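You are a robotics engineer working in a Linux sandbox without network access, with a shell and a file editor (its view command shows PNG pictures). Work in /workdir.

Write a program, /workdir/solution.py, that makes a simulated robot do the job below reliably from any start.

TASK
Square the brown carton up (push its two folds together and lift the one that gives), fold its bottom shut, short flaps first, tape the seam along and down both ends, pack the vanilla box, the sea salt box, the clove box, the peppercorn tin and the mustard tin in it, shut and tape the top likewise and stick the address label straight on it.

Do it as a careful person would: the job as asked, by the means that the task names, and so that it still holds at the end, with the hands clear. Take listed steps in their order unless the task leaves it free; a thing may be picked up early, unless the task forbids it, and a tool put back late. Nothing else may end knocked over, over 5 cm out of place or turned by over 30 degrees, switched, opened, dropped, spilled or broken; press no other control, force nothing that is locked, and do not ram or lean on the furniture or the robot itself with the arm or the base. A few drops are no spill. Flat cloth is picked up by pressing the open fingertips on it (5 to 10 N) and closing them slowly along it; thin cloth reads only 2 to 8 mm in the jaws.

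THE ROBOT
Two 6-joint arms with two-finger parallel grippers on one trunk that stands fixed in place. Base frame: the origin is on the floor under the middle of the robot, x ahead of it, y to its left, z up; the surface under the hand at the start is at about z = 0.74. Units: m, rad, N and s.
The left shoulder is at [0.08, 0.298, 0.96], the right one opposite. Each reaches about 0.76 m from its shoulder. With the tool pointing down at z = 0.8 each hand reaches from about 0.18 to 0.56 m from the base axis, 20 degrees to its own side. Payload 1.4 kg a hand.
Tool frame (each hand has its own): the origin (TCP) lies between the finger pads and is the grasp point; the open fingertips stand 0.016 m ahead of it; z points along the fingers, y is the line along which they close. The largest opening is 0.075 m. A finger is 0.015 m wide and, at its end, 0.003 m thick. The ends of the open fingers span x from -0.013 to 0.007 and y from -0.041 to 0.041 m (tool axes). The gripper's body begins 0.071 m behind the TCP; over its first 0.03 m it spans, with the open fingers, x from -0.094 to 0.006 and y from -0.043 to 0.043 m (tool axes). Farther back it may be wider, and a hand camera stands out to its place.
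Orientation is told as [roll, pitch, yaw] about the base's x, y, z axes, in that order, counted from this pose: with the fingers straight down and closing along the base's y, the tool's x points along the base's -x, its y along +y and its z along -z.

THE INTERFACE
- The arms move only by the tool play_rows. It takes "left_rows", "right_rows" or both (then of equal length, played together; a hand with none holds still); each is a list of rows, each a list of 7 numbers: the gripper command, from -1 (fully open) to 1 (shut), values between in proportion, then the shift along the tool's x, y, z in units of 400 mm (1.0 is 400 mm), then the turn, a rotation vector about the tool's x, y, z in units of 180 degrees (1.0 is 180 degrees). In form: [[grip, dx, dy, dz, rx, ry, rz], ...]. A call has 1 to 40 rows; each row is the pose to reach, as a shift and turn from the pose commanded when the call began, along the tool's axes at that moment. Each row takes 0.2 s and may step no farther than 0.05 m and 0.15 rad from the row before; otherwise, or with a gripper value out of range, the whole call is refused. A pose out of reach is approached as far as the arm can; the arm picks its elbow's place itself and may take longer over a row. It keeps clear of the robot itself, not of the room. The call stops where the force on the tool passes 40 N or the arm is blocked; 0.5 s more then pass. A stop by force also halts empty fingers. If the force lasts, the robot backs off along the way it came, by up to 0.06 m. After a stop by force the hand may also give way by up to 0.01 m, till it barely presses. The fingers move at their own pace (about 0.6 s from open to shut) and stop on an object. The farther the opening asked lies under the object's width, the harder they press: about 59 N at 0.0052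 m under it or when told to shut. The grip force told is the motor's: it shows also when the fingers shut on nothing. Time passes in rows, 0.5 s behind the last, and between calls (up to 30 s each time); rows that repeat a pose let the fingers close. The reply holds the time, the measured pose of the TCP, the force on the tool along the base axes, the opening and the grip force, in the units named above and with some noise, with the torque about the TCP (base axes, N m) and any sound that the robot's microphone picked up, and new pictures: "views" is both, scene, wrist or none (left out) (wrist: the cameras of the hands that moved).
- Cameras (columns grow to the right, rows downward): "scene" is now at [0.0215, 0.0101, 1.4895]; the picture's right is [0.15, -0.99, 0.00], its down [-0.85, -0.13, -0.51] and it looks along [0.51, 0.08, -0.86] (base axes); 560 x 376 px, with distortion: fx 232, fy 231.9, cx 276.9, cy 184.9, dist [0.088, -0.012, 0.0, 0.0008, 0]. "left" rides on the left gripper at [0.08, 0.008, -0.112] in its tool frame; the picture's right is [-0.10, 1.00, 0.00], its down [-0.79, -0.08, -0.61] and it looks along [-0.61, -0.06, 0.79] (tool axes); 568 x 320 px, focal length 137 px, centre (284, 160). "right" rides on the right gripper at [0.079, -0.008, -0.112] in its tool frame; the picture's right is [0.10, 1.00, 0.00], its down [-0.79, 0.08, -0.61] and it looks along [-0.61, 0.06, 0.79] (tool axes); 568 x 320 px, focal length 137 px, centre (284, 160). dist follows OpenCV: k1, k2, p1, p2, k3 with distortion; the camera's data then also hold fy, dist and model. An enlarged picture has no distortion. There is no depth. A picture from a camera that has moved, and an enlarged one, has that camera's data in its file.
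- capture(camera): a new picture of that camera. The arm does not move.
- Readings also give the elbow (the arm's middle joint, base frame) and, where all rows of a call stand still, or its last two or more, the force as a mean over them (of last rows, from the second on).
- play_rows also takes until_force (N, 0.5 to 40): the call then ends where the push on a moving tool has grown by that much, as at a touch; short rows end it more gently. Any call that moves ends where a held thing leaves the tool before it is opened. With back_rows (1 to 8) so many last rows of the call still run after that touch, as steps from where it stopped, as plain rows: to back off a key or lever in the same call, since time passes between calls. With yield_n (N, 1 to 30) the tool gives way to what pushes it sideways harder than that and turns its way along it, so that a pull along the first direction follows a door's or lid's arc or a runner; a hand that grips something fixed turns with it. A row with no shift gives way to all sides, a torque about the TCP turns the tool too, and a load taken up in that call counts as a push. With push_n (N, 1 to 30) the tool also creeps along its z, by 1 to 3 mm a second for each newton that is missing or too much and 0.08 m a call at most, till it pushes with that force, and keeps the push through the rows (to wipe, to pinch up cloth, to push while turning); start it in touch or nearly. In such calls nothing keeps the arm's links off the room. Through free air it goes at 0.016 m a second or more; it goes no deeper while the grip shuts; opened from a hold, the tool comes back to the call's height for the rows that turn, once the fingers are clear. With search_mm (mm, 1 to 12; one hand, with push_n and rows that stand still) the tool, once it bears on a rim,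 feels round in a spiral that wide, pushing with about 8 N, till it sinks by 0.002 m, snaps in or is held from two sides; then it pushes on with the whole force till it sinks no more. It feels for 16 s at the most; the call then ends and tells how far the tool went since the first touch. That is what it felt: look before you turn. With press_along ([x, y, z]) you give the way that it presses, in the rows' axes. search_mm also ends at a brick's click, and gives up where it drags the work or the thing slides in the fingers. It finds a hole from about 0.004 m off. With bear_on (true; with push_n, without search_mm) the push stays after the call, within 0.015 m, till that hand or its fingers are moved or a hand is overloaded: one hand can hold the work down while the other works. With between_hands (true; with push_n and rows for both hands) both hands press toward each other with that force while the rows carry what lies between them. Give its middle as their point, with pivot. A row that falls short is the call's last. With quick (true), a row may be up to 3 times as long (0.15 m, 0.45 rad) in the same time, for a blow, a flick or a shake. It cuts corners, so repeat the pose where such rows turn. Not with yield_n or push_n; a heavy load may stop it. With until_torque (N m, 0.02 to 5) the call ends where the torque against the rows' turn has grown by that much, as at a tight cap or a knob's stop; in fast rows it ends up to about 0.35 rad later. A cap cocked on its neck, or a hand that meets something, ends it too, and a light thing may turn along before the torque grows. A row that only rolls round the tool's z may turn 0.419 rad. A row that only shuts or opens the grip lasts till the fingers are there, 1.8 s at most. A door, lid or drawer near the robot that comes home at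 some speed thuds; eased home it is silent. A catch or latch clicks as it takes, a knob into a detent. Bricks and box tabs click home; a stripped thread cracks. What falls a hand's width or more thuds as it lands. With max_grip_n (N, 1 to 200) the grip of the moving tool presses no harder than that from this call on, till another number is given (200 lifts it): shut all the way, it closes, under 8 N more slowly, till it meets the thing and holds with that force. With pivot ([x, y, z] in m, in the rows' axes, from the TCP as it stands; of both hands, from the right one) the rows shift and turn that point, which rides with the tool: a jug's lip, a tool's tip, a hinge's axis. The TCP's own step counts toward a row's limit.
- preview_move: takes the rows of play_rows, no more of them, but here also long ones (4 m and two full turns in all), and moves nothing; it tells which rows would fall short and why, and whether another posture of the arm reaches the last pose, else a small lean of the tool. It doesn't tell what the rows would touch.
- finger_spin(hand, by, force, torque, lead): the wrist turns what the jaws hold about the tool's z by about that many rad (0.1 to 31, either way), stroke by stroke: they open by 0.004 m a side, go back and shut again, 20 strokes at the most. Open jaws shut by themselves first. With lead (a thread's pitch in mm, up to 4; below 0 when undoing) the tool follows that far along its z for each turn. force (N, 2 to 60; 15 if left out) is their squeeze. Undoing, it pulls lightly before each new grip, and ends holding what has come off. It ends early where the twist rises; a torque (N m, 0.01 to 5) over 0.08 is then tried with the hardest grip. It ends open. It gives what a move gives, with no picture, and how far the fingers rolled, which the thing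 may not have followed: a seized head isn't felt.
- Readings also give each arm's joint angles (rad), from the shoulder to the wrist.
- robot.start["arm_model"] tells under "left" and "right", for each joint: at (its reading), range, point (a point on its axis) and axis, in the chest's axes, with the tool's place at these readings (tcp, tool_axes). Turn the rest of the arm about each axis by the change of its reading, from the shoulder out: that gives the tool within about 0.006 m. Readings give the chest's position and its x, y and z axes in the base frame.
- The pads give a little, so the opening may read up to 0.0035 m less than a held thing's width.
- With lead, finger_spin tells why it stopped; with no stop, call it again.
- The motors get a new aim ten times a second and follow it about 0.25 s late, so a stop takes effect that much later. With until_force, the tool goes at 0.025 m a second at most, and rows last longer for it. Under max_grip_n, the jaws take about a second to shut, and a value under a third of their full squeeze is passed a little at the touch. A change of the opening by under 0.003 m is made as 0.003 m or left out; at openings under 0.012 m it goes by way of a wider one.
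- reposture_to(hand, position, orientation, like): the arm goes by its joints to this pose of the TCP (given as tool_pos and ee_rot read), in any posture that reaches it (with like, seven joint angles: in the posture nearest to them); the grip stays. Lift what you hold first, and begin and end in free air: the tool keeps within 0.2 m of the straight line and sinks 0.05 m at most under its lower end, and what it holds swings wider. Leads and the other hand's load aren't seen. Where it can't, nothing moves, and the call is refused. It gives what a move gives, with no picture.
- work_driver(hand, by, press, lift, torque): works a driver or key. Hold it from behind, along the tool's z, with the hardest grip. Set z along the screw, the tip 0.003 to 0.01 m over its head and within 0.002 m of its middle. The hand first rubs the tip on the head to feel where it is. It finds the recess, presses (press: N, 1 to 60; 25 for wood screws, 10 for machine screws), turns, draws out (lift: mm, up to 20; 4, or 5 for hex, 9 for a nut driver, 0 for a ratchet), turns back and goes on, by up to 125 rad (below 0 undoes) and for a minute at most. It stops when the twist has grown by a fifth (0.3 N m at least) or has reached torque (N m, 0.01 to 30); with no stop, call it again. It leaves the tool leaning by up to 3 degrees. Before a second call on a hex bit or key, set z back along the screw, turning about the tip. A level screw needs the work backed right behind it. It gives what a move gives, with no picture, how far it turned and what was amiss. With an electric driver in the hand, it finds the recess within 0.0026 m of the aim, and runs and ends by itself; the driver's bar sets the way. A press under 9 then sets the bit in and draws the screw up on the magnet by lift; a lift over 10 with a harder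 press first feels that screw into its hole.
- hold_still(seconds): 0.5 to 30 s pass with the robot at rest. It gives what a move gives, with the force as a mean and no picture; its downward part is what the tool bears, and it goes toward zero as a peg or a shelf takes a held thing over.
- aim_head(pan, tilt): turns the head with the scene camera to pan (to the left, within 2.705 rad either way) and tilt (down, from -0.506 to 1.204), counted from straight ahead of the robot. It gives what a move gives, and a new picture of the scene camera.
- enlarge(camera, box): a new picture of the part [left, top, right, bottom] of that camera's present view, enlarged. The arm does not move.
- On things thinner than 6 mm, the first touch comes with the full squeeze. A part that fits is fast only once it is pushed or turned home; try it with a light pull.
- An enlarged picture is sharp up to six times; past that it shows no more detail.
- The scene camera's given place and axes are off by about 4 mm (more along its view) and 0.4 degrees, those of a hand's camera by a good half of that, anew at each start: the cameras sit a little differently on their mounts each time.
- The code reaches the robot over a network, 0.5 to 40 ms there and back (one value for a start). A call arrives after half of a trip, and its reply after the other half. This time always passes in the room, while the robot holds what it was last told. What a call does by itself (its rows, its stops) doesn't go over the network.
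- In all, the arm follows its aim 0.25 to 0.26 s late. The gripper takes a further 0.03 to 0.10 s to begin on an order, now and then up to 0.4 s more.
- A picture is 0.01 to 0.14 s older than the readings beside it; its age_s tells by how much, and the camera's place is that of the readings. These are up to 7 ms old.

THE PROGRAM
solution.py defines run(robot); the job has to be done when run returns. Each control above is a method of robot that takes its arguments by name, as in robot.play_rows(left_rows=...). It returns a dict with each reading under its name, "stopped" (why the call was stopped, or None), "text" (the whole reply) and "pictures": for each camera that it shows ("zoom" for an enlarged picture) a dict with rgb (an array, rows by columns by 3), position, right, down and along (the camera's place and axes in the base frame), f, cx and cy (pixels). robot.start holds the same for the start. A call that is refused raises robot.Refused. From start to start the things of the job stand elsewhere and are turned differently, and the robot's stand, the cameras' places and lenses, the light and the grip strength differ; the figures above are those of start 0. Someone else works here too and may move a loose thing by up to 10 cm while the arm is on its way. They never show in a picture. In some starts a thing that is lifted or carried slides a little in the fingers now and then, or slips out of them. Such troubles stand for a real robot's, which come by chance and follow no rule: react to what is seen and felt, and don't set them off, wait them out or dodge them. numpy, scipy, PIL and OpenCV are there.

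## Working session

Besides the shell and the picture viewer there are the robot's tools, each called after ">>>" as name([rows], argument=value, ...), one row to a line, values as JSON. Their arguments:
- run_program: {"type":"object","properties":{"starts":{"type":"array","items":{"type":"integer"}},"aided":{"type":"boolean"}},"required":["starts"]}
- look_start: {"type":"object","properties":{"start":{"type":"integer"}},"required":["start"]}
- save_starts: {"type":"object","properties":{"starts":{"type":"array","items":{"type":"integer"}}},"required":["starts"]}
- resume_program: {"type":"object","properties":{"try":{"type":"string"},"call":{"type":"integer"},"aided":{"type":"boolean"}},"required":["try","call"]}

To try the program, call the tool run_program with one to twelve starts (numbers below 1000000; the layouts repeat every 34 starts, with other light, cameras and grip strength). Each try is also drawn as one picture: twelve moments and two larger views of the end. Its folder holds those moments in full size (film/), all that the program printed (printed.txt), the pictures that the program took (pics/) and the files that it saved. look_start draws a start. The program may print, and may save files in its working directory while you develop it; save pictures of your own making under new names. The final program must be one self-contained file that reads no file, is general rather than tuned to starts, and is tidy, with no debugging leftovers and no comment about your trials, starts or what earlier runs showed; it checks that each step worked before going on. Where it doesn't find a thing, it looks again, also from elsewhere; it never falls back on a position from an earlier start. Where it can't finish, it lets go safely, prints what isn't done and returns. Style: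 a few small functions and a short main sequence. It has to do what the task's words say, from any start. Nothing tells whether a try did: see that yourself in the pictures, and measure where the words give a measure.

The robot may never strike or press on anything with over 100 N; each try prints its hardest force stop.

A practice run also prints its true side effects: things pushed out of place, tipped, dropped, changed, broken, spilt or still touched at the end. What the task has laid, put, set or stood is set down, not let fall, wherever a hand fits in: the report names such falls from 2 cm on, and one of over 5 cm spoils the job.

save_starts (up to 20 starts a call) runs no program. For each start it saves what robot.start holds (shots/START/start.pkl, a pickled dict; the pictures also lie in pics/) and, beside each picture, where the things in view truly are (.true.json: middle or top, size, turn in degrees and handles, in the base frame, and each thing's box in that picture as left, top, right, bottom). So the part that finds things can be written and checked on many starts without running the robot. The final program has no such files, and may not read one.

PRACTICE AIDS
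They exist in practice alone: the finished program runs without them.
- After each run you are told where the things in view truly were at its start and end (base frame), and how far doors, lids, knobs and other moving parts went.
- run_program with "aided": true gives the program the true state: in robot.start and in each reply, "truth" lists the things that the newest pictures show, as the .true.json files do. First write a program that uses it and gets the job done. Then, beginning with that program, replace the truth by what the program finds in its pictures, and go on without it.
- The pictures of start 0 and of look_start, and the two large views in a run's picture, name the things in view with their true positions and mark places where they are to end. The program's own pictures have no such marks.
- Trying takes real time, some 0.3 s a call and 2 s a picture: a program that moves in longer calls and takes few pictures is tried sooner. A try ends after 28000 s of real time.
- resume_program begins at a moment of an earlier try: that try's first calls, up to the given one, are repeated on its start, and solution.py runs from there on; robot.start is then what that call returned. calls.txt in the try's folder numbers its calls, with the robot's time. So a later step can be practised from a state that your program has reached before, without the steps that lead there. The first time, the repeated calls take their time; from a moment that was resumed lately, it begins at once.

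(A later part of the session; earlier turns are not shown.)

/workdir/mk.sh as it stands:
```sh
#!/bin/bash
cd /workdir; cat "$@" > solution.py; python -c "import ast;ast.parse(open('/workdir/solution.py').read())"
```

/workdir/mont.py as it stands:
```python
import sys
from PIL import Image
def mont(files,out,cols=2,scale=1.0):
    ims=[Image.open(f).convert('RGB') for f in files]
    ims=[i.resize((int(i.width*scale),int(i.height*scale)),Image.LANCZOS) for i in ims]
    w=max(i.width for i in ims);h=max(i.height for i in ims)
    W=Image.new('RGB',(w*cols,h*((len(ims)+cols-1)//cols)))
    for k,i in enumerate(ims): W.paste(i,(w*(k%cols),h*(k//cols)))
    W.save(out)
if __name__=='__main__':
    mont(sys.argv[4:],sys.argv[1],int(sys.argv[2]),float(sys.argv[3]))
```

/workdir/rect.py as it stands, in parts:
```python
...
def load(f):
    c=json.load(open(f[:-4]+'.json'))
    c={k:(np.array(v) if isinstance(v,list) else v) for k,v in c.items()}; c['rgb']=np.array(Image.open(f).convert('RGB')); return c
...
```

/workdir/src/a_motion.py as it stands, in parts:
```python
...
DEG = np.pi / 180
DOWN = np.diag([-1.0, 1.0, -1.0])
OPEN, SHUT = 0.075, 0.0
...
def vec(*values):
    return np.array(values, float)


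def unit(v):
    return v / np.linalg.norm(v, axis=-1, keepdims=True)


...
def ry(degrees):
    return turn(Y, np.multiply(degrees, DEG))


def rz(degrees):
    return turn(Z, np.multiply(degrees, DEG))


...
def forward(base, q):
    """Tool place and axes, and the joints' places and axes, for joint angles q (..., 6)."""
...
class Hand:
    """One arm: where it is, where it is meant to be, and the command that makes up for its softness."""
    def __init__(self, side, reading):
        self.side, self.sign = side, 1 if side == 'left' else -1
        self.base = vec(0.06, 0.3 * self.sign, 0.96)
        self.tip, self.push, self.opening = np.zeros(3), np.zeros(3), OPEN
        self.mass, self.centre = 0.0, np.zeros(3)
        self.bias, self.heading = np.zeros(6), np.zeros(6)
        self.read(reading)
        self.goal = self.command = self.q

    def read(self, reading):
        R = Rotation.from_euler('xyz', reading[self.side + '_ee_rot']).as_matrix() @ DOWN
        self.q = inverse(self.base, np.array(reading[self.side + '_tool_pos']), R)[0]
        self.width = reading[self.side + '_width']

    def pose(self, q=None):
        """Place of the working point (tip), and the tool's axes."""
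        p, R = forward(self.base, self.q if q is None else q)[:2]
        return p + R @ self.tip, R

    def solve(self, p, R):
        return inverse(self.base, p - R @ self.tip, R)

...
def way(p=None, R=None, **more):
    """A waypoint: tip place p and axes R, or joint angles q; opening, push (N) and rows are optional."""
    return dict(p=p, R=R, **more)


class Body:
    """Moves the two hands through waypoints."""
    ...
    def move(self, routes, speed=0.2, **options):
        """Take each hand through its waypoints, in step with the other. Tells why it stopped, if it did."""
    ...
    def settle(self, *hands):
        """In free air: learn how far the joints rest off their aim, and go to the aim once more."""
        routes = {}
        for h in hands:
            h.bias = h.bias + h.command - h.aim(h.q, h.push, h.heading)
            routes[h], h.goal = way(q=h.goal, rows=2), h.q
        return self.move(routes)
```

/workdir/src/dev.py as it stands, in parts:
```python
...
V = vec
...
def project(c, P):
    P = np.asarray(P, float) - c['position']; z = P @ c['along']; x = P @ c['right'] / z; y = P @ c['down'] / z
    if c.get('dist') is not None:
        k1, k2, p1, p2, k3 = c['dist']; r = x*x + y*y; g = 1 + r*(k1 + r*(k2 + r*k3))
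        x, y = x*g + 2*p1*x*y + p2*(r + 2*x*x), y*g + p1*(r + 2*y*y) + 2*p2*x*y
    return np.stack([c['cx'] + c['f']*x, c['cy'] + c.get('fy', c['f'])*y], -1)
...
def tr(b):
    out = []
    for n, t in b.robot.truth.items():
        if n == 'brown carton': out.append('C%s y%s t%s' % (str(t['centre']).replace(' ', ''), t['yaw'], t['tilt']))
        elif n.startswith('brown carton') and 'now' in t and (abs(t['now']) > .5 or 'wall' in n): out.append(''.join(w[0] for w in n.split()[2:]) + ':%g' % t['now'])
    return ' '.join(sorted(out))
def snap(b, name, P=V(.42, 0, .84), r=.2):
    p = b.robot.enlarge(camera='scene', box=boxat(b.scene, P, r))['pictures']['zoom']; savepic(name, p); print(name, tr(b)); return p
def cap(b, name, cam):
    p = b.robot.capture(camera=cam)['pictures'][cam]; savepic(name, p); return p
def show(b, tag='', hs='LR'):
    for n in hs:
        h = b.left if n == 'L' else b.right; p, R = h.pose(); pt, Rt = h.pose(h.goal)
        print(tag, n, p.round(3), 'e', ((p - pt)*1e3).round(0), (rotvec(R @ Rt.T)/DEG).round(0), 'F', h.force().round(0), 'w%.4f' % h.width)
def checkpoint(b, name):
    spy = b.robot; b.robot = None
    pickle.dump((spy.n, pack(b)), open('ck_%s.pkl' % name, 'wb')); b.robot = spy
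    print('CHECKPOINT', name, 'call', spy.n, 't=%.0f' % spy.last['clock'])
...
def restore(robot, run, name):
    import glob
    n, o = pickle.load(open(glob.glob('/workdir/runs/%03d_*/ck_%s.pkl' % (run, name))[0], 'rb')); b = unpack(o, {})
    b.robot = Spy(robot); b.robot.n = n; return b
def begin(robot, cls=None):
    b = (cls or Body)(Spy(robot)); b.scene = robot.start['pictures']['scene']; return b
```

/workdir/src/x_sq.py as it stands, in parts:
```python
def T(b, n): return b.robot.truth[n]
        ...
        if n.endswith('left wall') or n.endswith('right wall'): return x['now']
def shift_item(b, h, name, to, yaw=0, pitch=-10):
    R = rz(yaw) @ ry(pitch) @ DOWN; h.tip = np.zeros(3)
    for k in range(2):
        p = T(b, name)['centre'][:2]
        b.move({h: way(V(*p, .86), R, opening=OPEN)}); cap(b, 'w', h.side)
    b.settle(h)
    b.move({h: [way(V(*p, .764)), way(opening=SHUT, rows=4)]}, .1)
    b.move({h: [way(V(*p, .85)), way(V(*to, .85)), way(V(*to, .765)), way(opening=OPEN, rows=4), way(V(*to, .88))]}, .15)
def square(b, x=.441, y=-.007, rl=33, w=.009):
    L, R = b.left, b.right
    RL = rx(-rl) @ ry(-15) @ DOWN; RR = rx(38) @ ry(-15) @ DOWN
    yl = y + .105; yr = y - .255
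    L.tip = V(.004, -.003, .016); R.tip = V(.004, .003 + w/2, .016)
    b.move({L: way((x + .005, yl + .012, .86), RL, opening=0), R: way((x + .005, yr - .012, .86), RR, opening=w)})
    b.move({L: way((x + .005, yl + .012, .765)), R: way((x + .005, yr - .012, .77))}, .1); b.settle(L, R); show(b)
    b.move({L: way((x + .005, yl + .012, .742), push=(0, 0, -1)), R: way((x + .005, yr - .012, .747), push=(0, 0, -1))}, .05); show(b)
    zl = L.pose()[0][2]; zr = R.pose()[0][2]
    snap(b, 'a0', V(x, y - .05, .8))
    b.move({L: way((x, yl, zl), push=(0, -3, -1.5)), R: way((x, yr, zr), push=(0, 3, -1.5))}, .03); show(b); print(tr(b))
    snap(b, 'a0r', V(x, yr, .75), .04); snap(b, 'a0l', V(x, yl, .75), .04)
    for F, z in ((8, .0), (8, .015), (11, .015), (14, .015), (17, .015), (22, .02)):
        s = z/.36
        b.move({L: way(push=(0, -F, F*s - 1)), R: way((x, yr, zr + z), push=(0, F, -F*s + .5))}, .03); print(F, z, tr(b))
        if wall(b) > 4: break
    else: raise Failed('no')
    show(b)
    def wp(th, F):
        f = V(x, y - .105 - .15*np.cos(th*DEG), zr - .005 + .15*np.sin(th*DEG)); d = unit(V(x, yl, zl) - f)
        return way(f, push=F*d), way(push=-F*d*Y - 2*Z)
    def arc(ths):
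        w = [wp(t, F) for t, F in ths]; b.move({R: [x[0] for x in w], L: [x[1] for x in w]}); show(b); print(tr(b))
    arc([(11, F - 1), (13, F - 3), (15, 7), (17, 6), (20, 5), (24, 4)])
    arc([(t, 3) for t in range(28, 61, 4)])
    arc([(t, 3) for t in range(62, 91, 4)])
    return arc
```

>>> run_program(starts=[30], aided=true)

```text
start 30: the program ran to its end; ended at 55 s after 26 calls; force stops 0; side effects: none; picture: runs/017_start30/film.png
truly, at the start (base frame, m): brown carton middle [0.441, -0.007, 0.742], turned -90.0 degrees; vanilla box middle [0.63, 0.241, 0.753], turned 88.0 degrees; brown carton inside top [0.396, -0.007, 0.818], turned -90.0 degrees; sea salt box middle [0.624, 0.038, 0.76], turned -25.0 degrees; clove box middle [0.67, -0.112, 0.758], turned -67.0 degrees; peppercorn tin middle [0.475, 0.169, 0.76], turned 166.0 degrees; mustard tin middle [0.38, 0.342, 0.76], turned 124.0 degrees; address label middle [0.6, -0.375, 0.815], turned -90.0 degrees; brown carton back bottom flap middle [0.352, -0.157, 0.751], turned to 0.0 degrees (shut 90.0, open 0.0); brown carton back wall middle [0.441, -0.157, 0.751], turned to 178.0 degrees (shut 90.0, open 0.0); brown carton back top flap middle [0.529, -0.157, 0.751], turned to 0.0 degrees (shut 90.0, open 0.0); brown carton front bottom flap middle [0.352, -0.007, 0.742], turned to 0.0 degrees (shut 90.0, open 0.0); brown carton left bottom flap middle [0.356, 0.023, 0.748], turned to 0.0 degrees (shut 90.0, open 0.0); brown carton left wall middle [0.441, 0.023, 0.748], turned to 2.0 degrees (shut 90.0, open 0.0); brown carton left top flap middle [0.526, 0.023, 0.748], turned to 0.0 degrees (shut 90.0, open 0.0); label feeder middle [0.626, -0.375, 0.777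], turned -90.0 degrees
truly, at the end (base frame, m): brown carton middle [0.443, -0.011, 0.742], turned -89.0 degrees; vanilla box middle [0.63, 0.241, 0.753], turned 88.0 degrees; brown carton inside top [0.398, -0.011, 0.818], turned -89.0 degrees; sea salt box middle [0.624, 0.038, 0.76], turned -25.0 degrees; clove box middle [0.67, -0.112, 0.758], turned -67.0 degrees; peppercorn tin middle [0.532, 0.148, 0.76], turned 163.0 degrees; mustard tin middle [0.38, 0.342, 0.76], turned 124.0 degrees; address label middle [0.6, -0.375, 0.815], turned -90.0 degrees; brown carton left wall middle [0.442, 0.034, 0.787], turned to 34.2 degrees (shut 90.0, open 0.0); brown carton left bottom flap middle [0.357, 0.032, 0.787], turned to 0.0 degrees (shut 90.0, open 0.0); brown carton left top flap middle [0.527, 0.035, 0.787], turned to 0.0 degrees (shut 90.0, open 0.0); brown carton back wall middle [0.445, -0.134, 0.83], turned to 145.8 degrees (shut 90.0, open 0.0); brown carton front top flap middle [0.532, -0.009, 0.742], turned to 0.4 degrees (shut 90.0, open 0.0); brown carton front bottom flap middle [0.354, -0.012, 0.742], turned to 0.3 degrees (shut 90.0, open 0.0); brown carton back bottom flap middle [0.356, -0.136, 0.83], turned to 0.0 degrees (shut 90.0, open 0.0); brown carton back top flap middle [0.534, -0.133, 0.83], turned to 0.0 degrees (shut 90.0, open 0.0)
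truly, parts that move: brown carton back bottom flap turns from 90 (shut) to 0 (open) degrees: 0 at the start, 0 to 0 on the way, 0 at the end; brown carton back wall turns from 90 (shut) to 0 (open) degrees: 178 at the start, 87.9 to 178 on the way, 145.8 at the end; brown carton back top flap turns from 90 (shut) to 0 (open) degrees: 0 at the start, 0 to 0 on the way, 0 at the end; brown carton front bottom flap turns from 90 (shut) to 0 (open) degrees: 0 at the start, 0 to 0.4 on the way, 0.3 at the end; brown carton left bottom flap turns from 90 (shut) to 0 (open) degrees: 0 at the start, 0 to 0 on the way, 0 at the end; brown carton left wall turns from 90 (shut) to 0 (open) degrees: 2 at the start, 2 to 92.1 on the way, 34.2 at the end; brown carton left top flap turns from 90 (shut) to 0 (open) degrees: 0 at the start, 0 to 0 on the way, 0 at the end; brown carton front top flap turns from 90 (shut) to 0 (open) degrees: 0 at the start, 0 to 0.4 on the way, 0.4 at the end
CHECKPOINT pre call 7 t=14
 L [0.446 0.111 0.765] e [-0.  1. -0.] [0. 0. 0.] F [ 0. -1. -1.] w0.0000
 R [ 0.444 -0.274  0.767] e [-2. -0. -3.] [ 0.  0. -0.] F [ 0. -0.  1.] w0.0084
 L [0.443 0.112 0.746] e [-3.  2.  4.] [-0.  1.  0.] F [ 1. -2. -4.] w0.0000
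 R [ 0.443 -0.274  0.749] e [-3.  0.  2.] [ 0.  1. -0.] F [ 2.  2. -4.] w0.0084
a0 C[0.441,-0.007,0.742] y-90.0 t0 bw:178 lw:2
 L [0.439 0.095 0.747] e [-2. -3.  1.] [-1.  0. -1.] F [ 1. -3. -2.] w0.0000
 R [ 0.442 -0.261  0.751] e [1. 1. 1.] [ 0.  0. -0.] F [ 1.  4. -3.] w0.0080
C[0.441,-0.007,0.742] y-90.0 t0 bw:178 lw:2
a0r C[0.441,-0.007,0.742] y-90.0 t0 bw:178 lw:2
a0l C[0.441,-0.007,0.742] y-90.0 t0 bw:178 lw:2
8 0.0 C[0.441,-0.006,0.742] y-90.0 t0 bw:178 lw:2
8 0.015 C[0.44,-0.006,0.744] y-91.0 t1 bw:178 lw:2
11 0.015 C[0.44,-0.006,0.743] y-91.0 t0 bw:175.8 lw:4.2
 L [0.439 0.093 0.748] e [-2. -5.  2.] [-1. -0. -1.] F [ -0. -10.  -1.] w0.0000
 R [ 0.437 -0.257  0.761] e [-4.  5. -4.] [1. 2. 0.] F [ 0. 11. -0.] w0.0077
 L [0.44  0.095 0.747] e [-1. -3.  1.] [-1.  0. -0.] F [ 0. -4. -3.] w0.0000
 R [ 0.44  -0.254  0.798] e [-1. -5. -7.] [-1.  1. -0.] F [ 0.  5. -0.] w0.0080
C[0.44,-0.005,0.753] y-90.0 t6 bw:174.6 lw:5.4
 L [0.44  0.096 0.747] e [-1. -2.  1.] [-1.  0. -0.] F [ 0. -2. -3.] w0.0000
 R [ 0.45  -0.193  0.871] e [ 9. -6. -4.] [-2. -1. -1.] F [-1.  5. -1.] w0.0080
C[0.444,-0.006,0.742] y-89.0 t0 bw:124.6 lw:55.4
 L [0.44  0.096 0.746] e [-1. -2.  1.] [-1.  0. -0.] F [ 0. -2. -3.] w0.0000
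 R [ 0.444 -0.104  0.9  ] e [3. 8. 6.] [ 1. -1.  1.] F [-0.  1. -2.] w0.0084
C[0.443,-0.007,0.743] y-89.0 t1 bw:87.9 lw:92.1
CHECKPOINT sq call 21 t=31
a1 C[0.443,-0.007,0.743] y-89.0 t1 bw:87.9 lw:92.1 rw:92.1
C[0.442,-0.007,0.751] y-90.0 t4 bw:99.6 lw:80.4 rw:80.4
C[0.443,-0.011,0.742] y-89.0 t0 bw:145.8 lw:34.2
a2 C[0.443,-0.011,0.742] y-89.0 t0 bw:145.8 lw:34.2
C[0.443,-0.011,0.742] y-89.0 t0 bw:145.8 lw:34.2
```

```bash
cd /workdir/runs/017*; head -7 replies.txt | cut -c1-420; python ../../mont.py /workdir/pics/m.png 2 0.9 a0l.png a0r.png a1.png w.png
```

```text
#1 play_rows clock: 2.6 | left_tool_pos: [0.4747, 0.1673, 0.8584] | left_ee_rot: [-0.005, -0.174, -0.009] | left_wrist_force: [-7.5, 1.6, -1.0] | left_torque: [-0.03, -0.05, -0.06] | left_width: 0.0749 | left_finger_force: 0.0 | left_joint angles: [0.298, 0.705, 0.0, 1.337, 0.93, 1.614, 0.284] | left_elbow: [0.243, 0.2437, 1.1609] | right_tool_pos: [0.3559, -0.1703, 0.956] | right_ee_rot: [0.009, -0.003, 0.0] | right
#2 capture taken
#3 play_rows clock: 3.5 | left_tool_pos: [0.4751, 0.1672, 0.8585] | left_ee_rot: [-0.005, -0.174, -0.009] | left_wrist_force: [-4.4, 1.7, -0.3] | left_mean force: [-4.66, 1.61, -0.19] | left_torque: [-0.02, -0.01, -0.05] | left_width: 0.0749 | left_finger_force: 0.1 | left_joint angles: [0.298, 0.707, 0.0, 1.337, 0.929, 1.614, 0.284] | left_elbow: [0.243, 0.2437, 1.1609] | right_tool_pos: [0.3559, -0.1703, 0.956] | r
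#4 capture taken
#5 play_rows clock: 4.6 | left_tool_pos: [0.4752, 0.1693, 0.8602] | left_ee_rot: [0.005, -0.174, 0.002] | left_wrist_force: [-1.0, 0.6, -0.6] | left_torque: [-0.01, -0.01, -0.01] | left_width: 0.0749 | left_finger_force: 0.1 | left_joint angles: [0.297, 0.705, 0.0, 1.33, 0.941, 1.627, 0.295] | left_elbow: [0.243, 0.2437, 1.1609] | right_tool_pos: [0.3559, -0.1703, 0.956] | right_ee_rot: [0.009, -0.003, 0.0] | right_w
#6 play_rows clock: 7.8 | left_tool_pos: [0.4746, 0.1691, 0.7656] | left_ee_rot: [0.003, -0.178, 0.009] | left_wrist_force: [-1.7, 0.1, 0.7] | left_mean force: [-1.21, 0.55, 0.56] | left_torque: [-0.03, 0.01, -0.01] | left_width: 0.0 | left_finger_force: 44.9 | left_joint angles: [0.298, 0.843, 0.0, 1.491, 0.641, 1.628, 0.302] | left_elbow: [0.267, 0.236, 1.1361] | right_tool_pos: [0.3559, -0.1703, 0.956] | right_ee_
#7 play_rows clock: 13.5 | left_tool_pos: [0.4661, 0.4229, 0.8762] | left_ee_rot: [0.0, -0.159, 0.014] | left_wrist_force: [-0.5, -0.1, -2.1] | left_torque: [0.02, -0.05, -0.01] | left_width: 0.0749 | left_finger_force: 0.1 | left_joint angles: [-0.283, 0.66, 0.0, 1.344, 0.986, 1.529, -0.267] | left_elbow: [0.2342, 0.3509, 1.1691] | right_tool_pos: [0.3559, -0.1702, 0.956] | right_ee_rot: [0.009, -0.003, 0.0] | right
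```

View /workdir/pics/m.png

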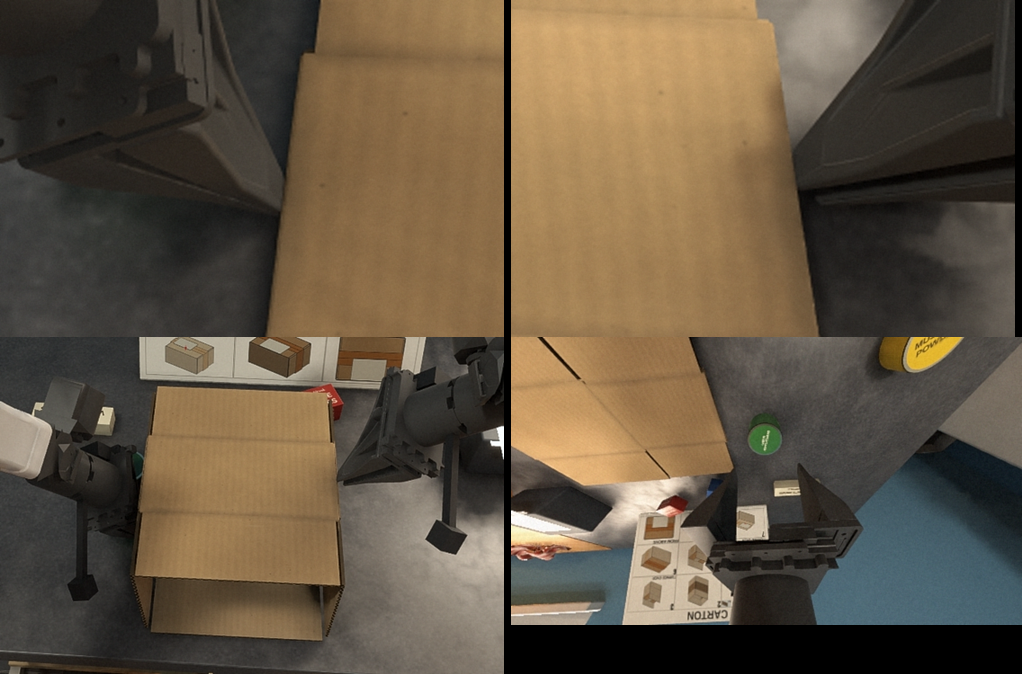

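```bash
cd /workdir
python - <<'EOF'
s=open('src/x_sq.py').read()
a=s.index('def shift_item'); c=s.index('def square')
s=s[:a]+'''def shift_item(b, h, name, to, yaw=0, pitch=-10):
    R = rz(yaw) @ ry(pitch) @ DOWN; h.tip = np.zeros(3)
    for k in range(3):
        p = T(b, name)['centre'][:2]
        b.move({h: way(V(*p, .86), R, opening=OPEN)}); b.settle(h)
        b.move({h: [way(V(*p, .764)), way(opening=SHUT, rows=4)]}, .1)
        if h.width > .02: break
        b.move({h: way(V(*p, .86), R, opening=OPEN)}); cap(b, 'w', h.side)
    b.move({h: [way(V(*p, .85)), way(V(*to, .85)), way(V(*to, .765)), way(opening=OPEN, rows=4), way(V(*to, .88))]}, .15)
'''+s[c:]
s=s.replace("    snap(b, 'a0r', V(x, yr, .75), .04); snap(b, 'a0l', V(x, yl, .75), .04)\n","")
a=s.index('    def wp(')
s=s[:a]+'''    b.sq = (x, y, zr, zl)
    arc(b, [(11, F), (13, F), (15, F), (17, F - 2), (20, 7), (24, 5)])
    arc(b, [(t, 4) for t in range(28, 61, 4)])
    arc(b, [(t, 3) for t in range(62, 91, 4)])
def corner(b, th):
    x, y, zr, zl = b.sq
    return V(x, y - .105 - .15*np.cos(th*DEG), zr - .005 + .15*np.sin(th*DEG))
def arc(b, ths):
    L, R = b.hands; x, y, zr, zl = b.sq; rs, ls = [], []
    for th, F in ths:
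        f = corner(b, th); d = unit(V(x, y + .105, zl) - f)
        rs.append(way(f, push=F*d)); ls.append(way(push=-F*d*Y - 2*Z))
    b.move({R: rs, L: ls}); show(b, hs='R'); print(tr(b))
'''
open('src/x_sq.py','w').write(s)
EOF
cat > src/e5.py <<'EOF'
def run(robot):
    b = begin(robot); L, R = b.hands
    shift_item(b, L, 'peppercorn tin', (.47, .42))
    checkpoint(b, 'pre')
    square(b); checkpoint(b, 'sq')
    snap(b, 'a1', V(.44, -.03, .83))
    def over(ths, F=4):
        b.move({R: [way(corner(b, t), push=F*V(0, .2 - np.cos(t*DEG), -np.sin(t*DEG))) for t in ths]}); print(ths[-1], tr(b)); show(b, hs='R')
    over([92])
    b.move({L: [way(push=(0, 0, 0)), way(L.pose()[0] + V(0, .2, .12))]}); print(tr(b))
    over(range(96, 125, 4))
    for t in (100, 80, 60): over([t + 10, t], 1)
    over(range(64, 153, 4))
    for t in (130, 110, 90, 70): over([t + 10, t], 1)
    snap(b, 'a2', V(.44, -.03, .83))
EOF
./mk.sh src/a_motion.py src/dev.py src/x_sq.py src/e5.py
```

```text
(no output)
```

>>> run_program(starts=[30], aided=true)

```text
start 30: the program ran to its end; ended at 48 s after 31 calls; force stops 0; side effects: none; picture: runs/018_start30/film.png
truly, at the start (base frame, m): brown carton middle [0.441, -0.007, 0.742], turned -90.0 degrees; vanilla box middle [0.63, 0.241, 0.753], turned 88.0 degrees; brown carton inside top [0.396, -0.007, 0.818], turned -90.0 degrees; sea salt box middle [0.624, 0.038, 0.76], turned -25.0 degrees; clove box middle [0.67, -0.112, 0.758], turned -67.0 degrees; peppercorn tin middle [0.475, 0.169, 0.76], turned 166.0 degrees; mustard tin middle [0.38, 0.342, 0.76], turned 124.0 degrees; address label middle [0.6, -0.375, 0.815], turned -90.0 degrees; brown carton back bottom flap middle [0.352, -0.157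, 0.751], turned to 0.0 degrees (shut 90.0, open 0.0); brown carton back wall middle [0.441, -0.157, 0.751], turned to 178.0 degrees (shut 90.0, open 0.0); brown carton back top flap middle [0.529, -0.157, 0.751], turned to 0.0 degrees (shut 90.0, open 0.0); brown carton front bottom flap middle [0.352, -0.007, 0.742], turned to 0.0 degrees (shut 90.0, open 0.0); brown carton left bottom flap middle [0.356, 0.023, 0.748], turned to 0.0 degrees (shut 90.0, open 0.0); brown carton left wall middle [0.441, 0.023, 0.748], turned to 2.0 degrees (shut 90.0, open 0.0); brown carton left top flap middle [0.526, 0.023, 0.748], turned to 0.0 degrees (shut 90.0, open 0.0); label feeder middle [0.626, -0.375, 0.777], turned -90.0 degrees
truly, at the end (base frame, m): brown carton middle [0.444, 0.265, 0.742], turned -92.0 degrees; vanilla box middle [0.63, 0.241, 0.753], turned 88.0 degrees; brown carton inside top [0.399, 0.267, 0.818], turned -92.0 degrees; sea salt box middle [0.624, 0.038, 0.76], turned -25.0 degrees; clove box middle [0.67, -0.112, 0.758], turned -67.0 degrees; peppercorn tin middle [0.466, 0.419, 0.76], turned 167.0 degrees; mustard tin middle [0.379, 0.399, 0.76], turned 119.0 degrees; address label middle [0.6, -0.375, 0.815], turned -90.0 degrees; brown carton left wall middle [0.445, 0.313, 0.792], turned to 39.0 degrees (shut 90.0, open 0.0); brown carton left bottom flap middle [0.361, 0.316, 0.792], turned to 0.1 degrees (shut 90.0, open 0.0); brown carton left top flap middle [0.53, 0.311, 0.792], turned to 0.0 degrees (shut 90.0, open 0.0); brown carton front bottom flap middle [0.355, 0.268, 0.742], turned to 0.2 degrees (shut 90.0, open 0.0); brown carton back wall middle [0.44, 0.149, 0.84], turned to 141.0 degrees (shut 90.0, open 0.0); brown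 carton back bottom flap middle [0.351, 0.152, 0.84], turned to 0.0 degrees (shut 90.0, open 0.0); brown carton back top flap middle [0.529, 0.146, 0.84], turned to 0.0 degrees (shut 90.0, open 0.0); brown carton right wall middle [0.439, 0.101, 0.789], turned to 39.0 degrees (shut 90.0, open 0.0)
truly, parts that move: brown carton back bottom flap turns from 90 (shut) to 0 (open) degrees: 0 at the start, 0 to 0 on the way, 0 at the end; brown carton back wall turns from 90 (shut) to 0 (open) degrees: 178 at the start, 52.5 to 178 on the way, 141 at the end; brown carton back top flap turns from 90 (shut) to 0 (open) degrees: 0 at the start, 0 to 0 on the way, 0 at the end; brown carton front bottom flap turns from 90 (shut) to 0 (open) degrees: 0 at the start, 0 to 0.2 on the way, 0.2 at the end; brown carton left bottom flap turns from 90 (shut) to 0 (open) degrees: 0 at the start, 0 to 0.1 on the way, 0.1 at the end; brown carton left wall turns from 90 (shut) to 0 (open) degrees: 2 at the start, 2 to 127.5 on the way, 39 at the end; brown carton left top flap turns from 90 (shut) to 0 (open) degrees: 0 at the start, 0 to 0 on the way, 0 at the end; brown carton front top flap turns from 90 (shut) to 0 (open) degrees: 0 at the start, 0 to 0 on the way, 0 at the end
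0.  0. -0.] F [ 1. -5. -5.] w0.0000
 R [ 0.441 -0.26   0.751] e [0. 2. 1.] [ 0. -0.  0.] F [-0.  3. -2.] w0.0091
C[0.441,-0.005,0.742] y-90.0 t0 bw:178 lw:2
8 0.0 C[0.441,-0.005,0.742] y-90.0 t0 bw:178 lw:2
8 0.015 C[0.44,-0.005,0.746] y-91.0 t2 bw:178 lw:2
11 0.015 C[0.44,-0.005,0.746] y-91.0 t2 bw:178 lw:2
14 0.015 C[0.44,-0.005,0.746] y-91.0 t2 bw:178 lw:2
17 0.015 C[0.439,-0.005,0.742] y-91.0 t0 bw:172.2 lw:7.8
 L [0.441 0.092 0.748] e [ 0. -6.  3.] [-1.  0. -1.] F [  1. -17.  -2.] w0.0000
 R [ 0.433 -0.253  0.768] e [-8.  9.  3.] [1. 2. 0.] F [ 0. 15.  1.] w0.0080
 R [ 0.437 -0.251  0.8  ] e [-4. -2. -6.] [-1.  0. -0.] F [-1.  3.  3.] w0.0088
C[0.44,-0.005,0.746] y-91.0 t2 bw:165.1 lw:14.9
 R [ 0.443 -0.19   0.873] e [ 2. -3. -2.] [-1. -1. -0.] F [-1.  3.  1.] w0.0091
C[0.442,-0.006,0.742] y-90.0 t0 bw:123 lw:57
 R [ 0.44  -0.107  0.9  ] e [-1.  5.  5.] [ 2. -1.  1.] F [-0. -0. -1.] w0.0091
C[0.441,-0.006,0.743] y-90.0 t1 bw:88.6 lw:91.4
CHECKPOINT sq call 18 t=31
a1 C[0.441,-0.006,0.743] y-90.0 t1 bw:88.6 lw:91.4 rw:91.4
92 C[0.441,-0.006,0.743] y-90.0 t1 bw:87.3 lw:92.7 rw:92.7
 R [ 0.44  -0.104  0.898] e [-1.  3.  3.] [ 1. -1.  0.] F [-0. -1. -3.] w0.0095
C[0.441,-0.006,0.742] y-90.0 t0 bw:88 lw:92 rw:92
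124 C[0.44,-0.006,0.742] y-91.0 t0 bw:52.5 lw:127.5 rw:127.5
 R [ 0.431 -0.016  0.871] e [-10.  12.   1.] [2. 1. 1.] F [-0. -2. -1.] w0.0095
100 C[0.44,-0.006,0.742] y-91.0 t0 bw:78.8 lw:101.2 rw:101.2
 R [ 0.442 -0.082  0.897] e [1. 4. 5.] [ 2. -0.  0.] F [-1. -2. -1.] w0.0095
80 C[0.44,-0.006,0.742] y-91.0 t0 bw:99.4 lw:80.6 rw:80.6
 R [ 0.442 -0.135  0.896] e [1. 3. 4.] [ 1. -0. -0.] F [-1. -2. -0.] w0.0095
60 C[0.44,-0.006,0.742] y-90.0 t0 bw:120.8 lw:59.2 rw:59.2
 R [ 0.441 -0.187  0.875] e [ 0. -0.  0.] [ 0. -0. -0.] F [-1. -2.  0.] w0.0091
152 C[0.447,0.265,0.757] y-93.0 t8 bw:144 lw:36 rw:36
 R [0.433 0.035 0.821] e [-8. 14.  5.] [ 2. -0.  2.] F [ 0. -0. -1.] w0.0091
130 C[0.444,0.265,0.742] y-92.0 t0 bw:141 lw:39 rw:39
 R [ 0.439 -0.013  0.856] e [-2.  2. -4.] [0. 0. 0.] F [-1. -3.  2.] w0.0091
110 C[0.444,0.265,0.742] y-92.0 t0 bw:141 lw:39 rw:39
 R [ 0.438 -0.06   0.88 ] e [-3.  1. -6.] [-0.  0. -0.] F [-1. -4.  3.] w0.0091
90 C[0.444,0.265,0.742] y-92.0 t0 bw:141 lw:39 rw:39
 R [ 0.439 -0.112  0.889] e [-2.  0. -6.] [-1.  1. -0.] F [-1. -2.  3.] w0.0091
70 C[0.444,0.265,0.742] y-92.0 t0 bw:141 lw:39 rw:39
 R [ 0.439 -0.166  0.881] e [-2. -2. -5.] [-0.  1. -0.] F [-1. -1.  1.] w0.0091
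a2 C[0.444,0.265,0.742] y-92.0 t0 bw:141 lw:39 rw:39
```

```bash
cd /workdir; cat > src/b_space.py <<'EOF'


# ---------------------------------------------------------------- shapes and clearance

LENGTH, WIDTH, HEIGHT, FLAP, BOARD = 0.21, 0.15, 0.101, 0.075, 0.0035


def block(centre, R, size):
    """A box as one row of numbers: centre, half sizes and axes."""
    return np.concatenate([centre, np.divide(size, 2), np.ravel(R)])


def hand_spheres(opening, sign):
    """Spheres (x, y, z, radius) that outline a hand, in its tool frame."""
    spheres = []
    for z in np.arange(0.014, -0.07, -0.012):
        back = np.interp(z, [-0.071, -0.05, -0.02, 0.016], [-0.094, -0.065, -0.035, -0.013])
        thick = np.interp(z, [-0.06, -0.004, 0.016], [0.024, 0.006, 0.003])
        for x in np.linspace(back + 0.002, 0.005, int((0.007 - back) / 0.022) + 2):
            for y in {0.002, max(0.002, thick - 0.002)} if x > 0 or x < back + 0.003 else {thick / 2}:
                spheres += [(x, side * (opening / 2 + y), z, 0.002) for side in (1, -1)]
    spheres += [(x, y, -0.082, 0.012) for x in np.linspace(-0.083, -0.005, 5) for y in np.linspace(-0.032, 0.032, 4)]
    spheres += [(-0.044, 0, z, 0.031) for z in (-0.105, -0.125, -0.145)] + [(-0.044, 0, -0.17, 0.038)]
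    spheres += [(x, 0.006 * sign, -0.115, 0.009) for x in np.arange(-0.005, 0.07, 0.015)]
    return np.array(spheres + [(0.08, 0.008 * sign, -0.112, 0.018)])


def arm_spheres(hand, q, opening):
    """Centres (..., n, 3) and radii of the spheres that outline the hand, wrist and forearm."""
    p, R, joints, _ = forward(hand.base, q)
    own = np.vstack([hand_spheres(opening, hand.sign), hand.load])
    elbow, wrist, knuckle = joints[..., 2:3, :], joints[..., 3:4, :], joints[..., 4:5, :]
    along = np.linspace(0, 1, 7)[:, None]
    links = [elbow + along * (wrist - elbow), (wrist + knuckle) / 2]
    centres = np.concatenate([p[..., None, :] + own[:, :3] @ np.swapaxes(R, -1, -2)] + links, -2)
    return centres, np.concatenate([own[:, 3], np.full(8, 0.042)])


def distance(points, box):
    """Signed distance of points from a box."""
    d = np.abs((points - box[:3]) @ box[6:].reshape(3, 3)) - box[3:6]
    return np.linalg.norm(np.maximum(d, 0), axis=-1) + np.minimum(d.max(-1), 0)


def clearance(hand, q, opening, boxes, spare=0.0):
    """The least gap between the arm and the boxes; what lies within spare of the tip is left out."""
    centres, radii = arm_spheres(hand, q, opening)
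    if spare:
        tip = hand.pose(q)[0][..., None, :]
        reach = np.linalg.norm(centres - tip, axis=-1).reshape(-1, len(radii))[0]
        centres, radii = centres[..., reach > spare, :], radii[reach > spare]
    gap = np.full(q.shape[:-1], 0.2)
    for box in boxes:
        gap = np.minimum(gap, (distance(centres, box) - radii).min(-1))
    return gap


def attitudes(yaws, leans, rolls):
    """Tool axes for all yaws (where the fingers point), leans (from straight down) and rolls, with their angles."""
    grid = np.stack(np.meshgrid(yaws, leans, rolls, indexing='ij'), -1).reshape(-1, 3)
    return rz(grid[:, 0]) @ ry(-grid[:, 1]) @ DOWN @ rz(grid[:, 2]), grid


def carton_panels(centre, R, shear=90, low=(0, 0, 0, 0), high=(0, 0, 0, 0)):
    """Walls and flaps of the carton. Its axes run along the length, across and up; the walls
    come in the order -y, +x, +y, -x, and the flaps' angles count inward from straight."""
    side = WIDTH * vec(np.cos(shear * DEG), np.sin(shear * DEG), 0)
    corners = np.array([0 * X, LENGTH * X, LENGTH * X + side, side]) - (LENGTH * X + WIDTH * Y) / 2
    panels = []
    for i in range(4):
        a, b = corners[i], corners[(i + 1) % 4]
        run, span = unit(b - a), np.linalg.norm(b - a)
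        inward = np.cross(Z, run)
        middle = (a + b) / 2 - inward * BOARD / 2
        panels.append(block(centre + R @ middle, R @ np.column_stack([run, inward, Z]), (span, BOARD, HEIGHT)))
        for up, angle in ((-1, low[i]), (1, high[i])):
            out = up * Z * np.cos(angle * DEG) + inward * np.sin(angle * DEG)
            at = middle + up * Z * (HEIGHT / 2 - BOARD * (i % 2)) + out * FLAP / 2
            panels.append(block(centre + R @ at, R @ np.column_stack([run, np.cross(out, run), out]), (span - 0.006, BOARD, FLAP)))
    return panels
EOF
sed -i 's/self.mass, self.centre = 0.0, np.zeros(3)/self.mass, self.centre, self.load = 0.0, np.zeros(3), np.zeros((0, 4))/' src/a_motion.py
cat >> src/dev.py <<'EOF'
def table_box(): return block(V(.9, 0, .69), np.eye(3), (1.6, 2, .1))
def search(h, pts, opening, obst, yaws=range(-180, 180, 15), leans=range(0, 91, 10), rolls=range(-180, 180, 15), spare=.02, top=5, cap=.02):
    """pts: tip places; obst: list of box lists (one per point) or one list"""
    Rs, g = attitudes(yaws, leans, rolls); pts = np.array(pts, float)
    q, m = h.solve(pts[:, None], Rs[None]); m = m.min(0); ok = m > .05
    Rs, g, q, m = Rs[ok], g[ok], q[:, ok], m[ok]
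    if not isinstance(obst[0], list): obst = [obst]*len(pts)
    c = np.min([clearance(h, q[i], opening, obst[i], spare) for i in range(len(pts))], 0)
    s = np.minimum(c, cap)*50 + np.minimum(m, .5); o = np.argsort(-s)[:top]
    for i in o: print('  att', g[i], 'clear %.3f margin %.2f' % (c[i], m[i]), q[0, i].round(1))
    return Rs[o[0]]
def att(y, l, r): return attitudes([y], [l], [r])[0][0]
def overlay(p, name, b=None, boxes=()):
    im = p['rgb'].copy()
    for h in (b.hands if b else ()):
        for u in project(p, arm_spheres(h, h.q, h.width)[0]): cv2.circle(im, tuple(int(v) for v in u), 1, (255, 0, 0), -1)
    for x in boxes:
        S = np.array([[i, j, k] for i in (-1, 1) for j in (-1, 1) for k in (-1, 1)]); u = project(p, x[:3] + (S*x[3:6]) @ x[6:].reshape(3, 3).T).round().astype(int)
        for i in range(8):
            for j in range(i):
                if np.abs(S[i] - S[j]).sum() == 2: cv2.line(im, tuple(map(int, u[i])), tuple(map(int, u[j])), (0, 255, 255), 1)
    Image.fromarray(im).save(name + '.png')
EOF
cat src/a_motion.py src/b_space.py src/dev.py > t0.py; cat > t.py <<'EOF'
from t0 import *
s=pickle.load(open('shots/30/start.pkl','rb')); L=Hand('left',s); R=Hand('right',s)
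print(len(hand_spheres(0,1)))
C=V(.441,-.007,.7435+.075); RC=np.column_stack([Y,Z,X])   # length along +y, across up, top away
L.tip=V(-.003,0,.016)
hinge=V(.394,.0998,.818)
pts=[];ob=[]
for a in (0,30,60,90,120):
    pts.append(hinge+.055*V(-np.cos(a*DEG),-np.sin(a*DEG),0)+.004*V(-np.sin(a*DEG),np.cos(a*DEG),0)); ob.append(carton_panels(C,RC,90,(0,a,0,0))+[table_box()])
t=time.time(); search(L,pts,0,ob); print(time.time()-t)
EOF
python t.py
```

```text
107
  att [ 0 70 90] clear -0.000 margin 0.41 [-1.1  0.6  2.6 -0.9 -1.   0.9]
  att [  0  70 105] clear -0.001 margin 0.41 [-1.2  0.6  2.6 -1.  -1.   1.2]
  att [  0  70 120] clear -0.001 margin 0.40 [-1.2  0.7  2.7 -1.  -1.   1.4]
  att [ -75   50 -105] clear -0.003 margin 0.60 [-0.2  0.4  2.4 -0.1  0.8 -0.9]
  att [-75  60 -45] clear -0.003 margin 0.52 [-0.2  0.3  2.5 -0.3  0.9  0. ]
1.2994091510772705
```

```bash
cd /workdir; cat > src/e6.py <<'EOF'
def run(robot):
    b = restore(robot, 18, 'sq'); L, R = b.hands
    def over(ths, F=4):
        b.move({R: [way(corner(b, t), push=F*V(0, .2 - np.cos(t*DEG), -np.sin(t*DEG))) for t in ths]}); print(ths[-1], tr(b)); show(b, hs='R')
    over([90], 7)
    b.move({L: [way(push=(0, 0, 0)), way(L.pose()[0] + V(0, .06, .06))]}); print(tr(b))
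    C = V(.441, -.006, .7435 + .075); RC = np.column_stack([Y, Z, X])
    L.tip = V(-.003, 0, .016); hinge = V(.394, .101, .818)
    P = lambda a, r=.055, o=.004: hinge + r*V(-np.cos(a*DEG), -np.sin(a*DEG), 0) + o*V(-np.sin(a*DEG), np.cos(a*DEG), 0)
    ob = carton_panels(C, RC) + [table_box()]; del ob[4]
    RL = search(L, [P(a) for a in (0, 45, 90, 120)], 0, ob, yaws=[-45, -30])
    b.move({L: [way(P(0, o=.06) + V(0, 0, .03), RL), way(P(0, o=.02))]}); b.settle(L)
    overlay(snap(b, 'a0', V(.4, 0, .83)), 'a0', b, ob)
    for a0, a1 in ((0, 45), (45, 90), (90, 110)):
        b.move({L: [way(P(a)) for a in np.linspace(a0, a1, 6)]}, .08); show(b, hs='L'); print(tr(b))
    checkpoint(b, 'f1')
    snap(b, 'a1', V(.4, 0, .83))
    b.move({L: [way(P(a)) for a in np.linspace(110, 0, 12)] + [way(P(0, o=.03))]}, .08); print('released', tr(b))
    b.move({L: [way(P(a)) for a in np.linspace(0, 90, 12)]}, .08); print(tr(b))
    b.robot.hold_still(seconds=30); b.robot.hold_still(seconds=30)
    b.move({L: [way(P(a)) for a in np.linspace(90, 0, 12)] + [way(P(0, o=.03))]}, .08); print('released after 60 s', tr(b))
    b.move({L: [way(P(a)) for a in np.linspace(0, 100, 12)]}, .08); print(tr(b))
    b.move({R: [way(push=(0, 0, 0)), way(R.pose()[0] + V(0, -.01, .02)), way(R.pose()[0] + V(0, -.04, .04))]}, .03); print('R off', tr(b))
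    b.move({L: [way(P(a)) for a in np.linspace(100, 0, 12)] + [way(P(0, o=.03))]}, .08); print('released', tr(b))
    snap(b, 'a2', V(.4, 0, .83))
EOF
cat > mk.sh <<'EOF'
#!/bin/bash
cd /workdir/src; cat "$@" > ../solution.py; python -c "import ast;ast.parse(open('/workdir/solution.py').read())"
EOF
sed -i 's/    b.robot = Spy(robot); b.robot.n = n; return b/    b.robot = Spy(robot); b.robot.n = n\n    for h in b.hands: h.__dict__.setdefault("load", np.zeros((0, 4)))\n    return b/' src/dev.py
./mk.sh a_motion.py b_space.py dev.py x_sq.py e6.py
```

```text
(no output)
```

>>> resume_program(try="018_start30", call=18, aided=true)

```text
start 30: the program ran to its end; ended at 126 s after 18 calls; force stops 0; side effects: none; picture: runs/019_start30/film.png
truly, at the start (base frame, m): brown carton middle [0.441, -0.007, 0.742], turned -90.0 degrees; vanilla box middle [0.63, 0.241, 0.753], turned 88.0 degrees; brown carton inside top [0.396, -0.007, 0.818], turned -90.0 degrees; sea salt box middle [0.624, 0.038, 0.76], turned -25.0 degrees; clove box middle [0.67, -0.112, 0.758], turned -67.0 degrees; peppercorn tin middle [0.475, 0.169, 0.76], turned 166.0 degrees; mustard tin middle [0.38, 0.342, 0.76], turned 124.0 degrees; address label middle [0.6, -0.375, 0.815], turned -90.0 degrees; brown carton back bottom flap middle [0.352, -0.157, 0.751], turned to 0.0 degrees (shut 90.0, open 0.0); brown carton back wall middle [0.441, -0.157, 0.751], turned to 178.0 degrees (shut 90.0, open 0.0); brown carton back top flap middle [0.529, -0.157, 0.751], turned to 0.0 degrees (shut 90.0, open 0.0); brown carton front bottom flap middle [0.352, -0.007, 0.742], turned to 0.0 degrees (shut 90.0, open 0.0); brown carton left bottom flap middle [0.356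, 0.023, 0.748], turned to 0.0 degrees (shut 90.0, open 0.0); brown carton left wall middle [0.441, 0.023, 0.748], turned to 2.0 degrees (shut 90.0, open 0.0); brown carton left top flap middle [0.526, 0.023, 0.748], turned to 0.0 degrees (shut 90.0, open 0.0); label feeder middle [0.626, -0.375, 0.777], turned -90.0 degrees
truly, at the end (base frame, m): brown carton middle [0.431, 0.082, 0.742], turned -80.0 degrees; vanilla box middle [0.63, 0.241, 0.753], turned 88.0 degrees; brown carton inside top [0.387, 0.074, 0.818], turned -80.0 degrees; sea salt box middle [0.624, 0.038, 0.76], turned -25.0 degrees; clove box middle [0.67, -0.112, 0.758], turned -67.0 degrees; peppercorn tin middle [0.466, 0.419, 0.76], turned 167.0 degrees; mustard tin middle [0.38, 0.342, 0.76], turned 124.0 degrees; address label middle [0.6, -0.375, 0.815], turned -90.0 degrees; brown carton left bottom flap middle [0.341, 0.1, 0.767], turned to 1.0 degrees (shut 90.0, open 0.0); brown carton front bottom flap middle [0.343, 0.067, 0.742], turned to 0.0 degrees (shut 90.0, open 0.0); brown carton left wall middle [0.425, 0.115, 0.767], turned to 16.8 degrees (shut 90.0, open 0.0); brown carton back bottom flap middle [0.368, -0.075, 0.788], turned to 0.9 degrees (shut 90.0, open 0.0); brown carton right bottom flap middle [0.377, -0.108, 0.763], turned to -0.2 degrees (shut 90.0, open 0.0); brown carton back wall middle [0.455, -0.06, 0.789], turned to 163.2 degrees (shut 90.0, open 0.0); brown carton right wall middle [0.461, -0.093, 0.764], turned to 16.8 degrees (shut 90.0, open 0.0); brown carton left top flap middle [0.509, 0.129, 0.767], turned to 0.0 degrees (shut 90.0, open 0.0)
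truly, parts that move: brown carton back bottom flap turns from 90 (shut) to 0 (open) degrees: 0 at the start, 0 to 4.1 on the way, 0.9 at the end; brown carton back wall turns from 90 (shut) to 0 (open) degrees: 178 at the start, 88.6 to 178 on the way, 163.2 at the end; brown carton back top flap turns from 90 (shut) to 0 (open) degrees: 0 at the start, 0 to 0 on the way, 0 at the end; brown carton front bottom flap turns from 90 (shut) to 0 (open) degrees: 0 at the start, -1 to 1.4 on the way, 0 at the end; brown carton left bottom flap turns from 90 (shut) to 0 (open) degrees: 0 at the start, 0 to 3 on the way, 1 at the end; brown carton left wall turns from 90 (shut) to 0 (open) degrees: 2 at the start, 2 to 91.4 on the way, 16.8 at the end; brown carton left top flap turns from 90 (shut) to 0 (open) degrees: 0 at the start, 0 to 0 on the way, 0 at the end; brown carton right wall turns from 90 (shut) to 0 (open) degrees: 62.5 at the start, 16.8 to 62.5 on the way, 16.8 at the end
90 C[0.441,-0.006,0.743] y-90.0 t1 bw:89.1 lw:90.9
 R [ 0.44  -0.109  0.897] e [-1.  3.  2.] [ 0. -0.  0.] F [-0. -0. -6.] w0.0095
C[0.44,-0.006,0.742] y-90.0 t0 bw:89.8 lw:90.2
  att [-45   0  75] clear -0.001 margin 0.52 [-0.7  0.4  1.9  0.8 -0.   1.4]
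  att [-30   0  90] clear -0.001 margin 0.52 [-0.7  0.4  1.9  0.8 -0.   1.4]
  att [-30   0  75] clear -0.001 margin 0.49 [-0.7  0.5  1.9  0.8 -0.   1.1]
  att [-45   0  60] clear -0.001 margin 0.49 [-0.7  0.5  1.9  0.8 -0.   1.1]
  att [-45   0  45] clear -0.001 margin 0.45 [-0.7  0.5  1.8  0.8 -0.   0.9]
a0 C[0.445,0.027,0.745] y-85.0 t2 bbf:2.4 bw:117.5 fbf:1.1 lbf:2.9 lw:62.5 rw:62.5
 L [0.333 0.093 0.8  ] e [-19.  28. -18.] [6. 4. 0.] F [-1. -5. 10.] w0.0000
C[0.426,0.079,0.759] y-85.0 t9 bbf:1.6 bw:154.1 fbf:-1 lbf:2.5 lw:25.9 rw:25.9
 L [0.386 0.042 0.793] e [ -4.  -4. -25.] [-1.  1. -1.] F [-2.  1. 12.] w0.0000
C[0.441,0.08,0.742] y-81.0 t0 bbf:0.9 bw:163 lbf:1 lw:17 rw:17
 L [0.407 0.038 0.791] e [ -2. -10. -27.] [-1.  1. -1.] F [-3.  1. 12.] w0.0000
C[0.441,0.08,0.742] y-81.0 t0 bbf:0.9 bw:162.9 lbf:1 lw:17.1 rw:17.1
CHECKPOINT f1 call 26 t=45
a1 C[0.441,0.08,0.742] y-81.0 t0 bbf:0.9 bw:162.9 lbf:1 lw:17.1
released C[0.433,0.081,0.742] y-80.0 t0 bbf:0.9 bw:163.1 lbf:1 lw:16.9
C[0.433,0.081,0.742] y-80.0 t0 bbf:0.9 bw:163.1 lbf:1 lw:16.9
released after 60 s C[0.432,0.081,0.742] y-80.0 t0 bbf:0.9 bw:163.2 lbf:1 lw:16.8
C[0.433,0.081,0.742] y-80.0 t0 bbf:0.9 bw:162.9 lbf:1 lw:17.1
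R off C[0.433,0.081,0.742] y-80.0 t0 bbf:0.9 bw:163 lbf:1 lw:17
released C[0.431,0.082,0.742] y-80.0 t0 bbf:0.9 bw:163.2 lbf:1 lw:16.8
a2 C[0.431,0.082,0.742] y-80.0 t0 bbf:0.9 bw:163.2 lbf:1 lw:16.8
```

```bash
cd /workdir; cat > t.py <<'EOF'
from t0 import *
s=pickle.load(open('shots/30/start.pkl','rb')); L=Hand('left',s); R=Hand('right',s)
C=V(.441,-.007,.7435+.075); RC=np.column_stack([Y,Z,X])   # length along +y, across up, top away
L.tip=V(-.003,0,.016); hinge=V(.394,.101,.818)
P = lambda a, r=.055, o=.004: hinge + r*V(-np.cos(a*DEG), -np.sin(a*DEG), 0) + o*V(-np.sin(a*DEG), np.cos(a*DEG), 0)
ob = carton_panels(C, RC) + [table_box()]
for i,o in enumerate(ob): print(i,o[:3], end=';')
del ob[4]
for a in (0,45,90,110):
    print(a); search(L,[P(a)],0,ob,yaws=[-60,-45,-30,-15,0],top=3)
EOF
python t.py
```

```text
0 [ 0.441  -0.007   0.7418];1 [ 0.353  -0.007   0.7418];2 [ 0.529  -0.007   0.7418];3 [0.441  0.0997 0.8185];4 [0.3565 0.0997 0.8185];5 [0.5255 0.0997 0.8185];6 [ 0.441  -0.007   0.8952];7 [ 0.353  -0.007   0.8952];8 [ 0.529  -0.007   0.8952];9 [ 0.441  -0.1137  0.8185];10 [ 0.3565 -0.1137  0.8185];11 [ 0.5255 -0.1137  0.8185];12 [0.9  0.   0.69];0
  att [-60  40 -90] clear 0.031 margin 0.53 [-0.3  0.2  2.5 -0.1  0.5 -0.9]
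  att [ -60   40 -105] clear 0.032 margin 0.50 [-0.3  0.2  2.5 -0.1  0.5 -1.2]
  att [-60  40 -60] clear 0.030 margin 0.58 [-0.3  0.2  2.5 -0.1  0.4 -0.5]
45
  att [  0  60 105] clear 0.021 margin 0.63 [-1.1  0.5  2.4 -0.4 -0.9  1. ]
  att [  0  60 120] clear 0.023 margin 0.61 [-1.1  0.6  2.4 -0.5 -0.9  1.3]
  att [  0  60 135] clear 0.025 margin 0.54 [-1.1  0.6  2.5 -0.5 -0.9  1.5]
90
  att [ 0 80 90] clear 0.020 margin 0.24 [-1.1  0.9  2.3 -1.3 -1.1  1.2]
  att [  0  80 105] clear 0.021 margin 0.21 [-1.1  0.9  2.3 -1.3 -1.1  1.5]
  att [  0  80 120] clear 0.016 margin 0.16 [-1.1  1.   2.3 -1.4 -1.1  1.8]
110
  att [  0  80 105] clear 0.017 margin 0.19 [-1.   0.9  2.3 -1.3 -1.   1.5]
  att [ 0 80 90] clear 0.015 margin 0.23 [-1.   0.9  2.3 -1.3 -1.   1.3]
  att [  0  80 120] clear 0.014 margin 0.15 [-1.   1.   2.3 -1.4 -1.   1.8]
```

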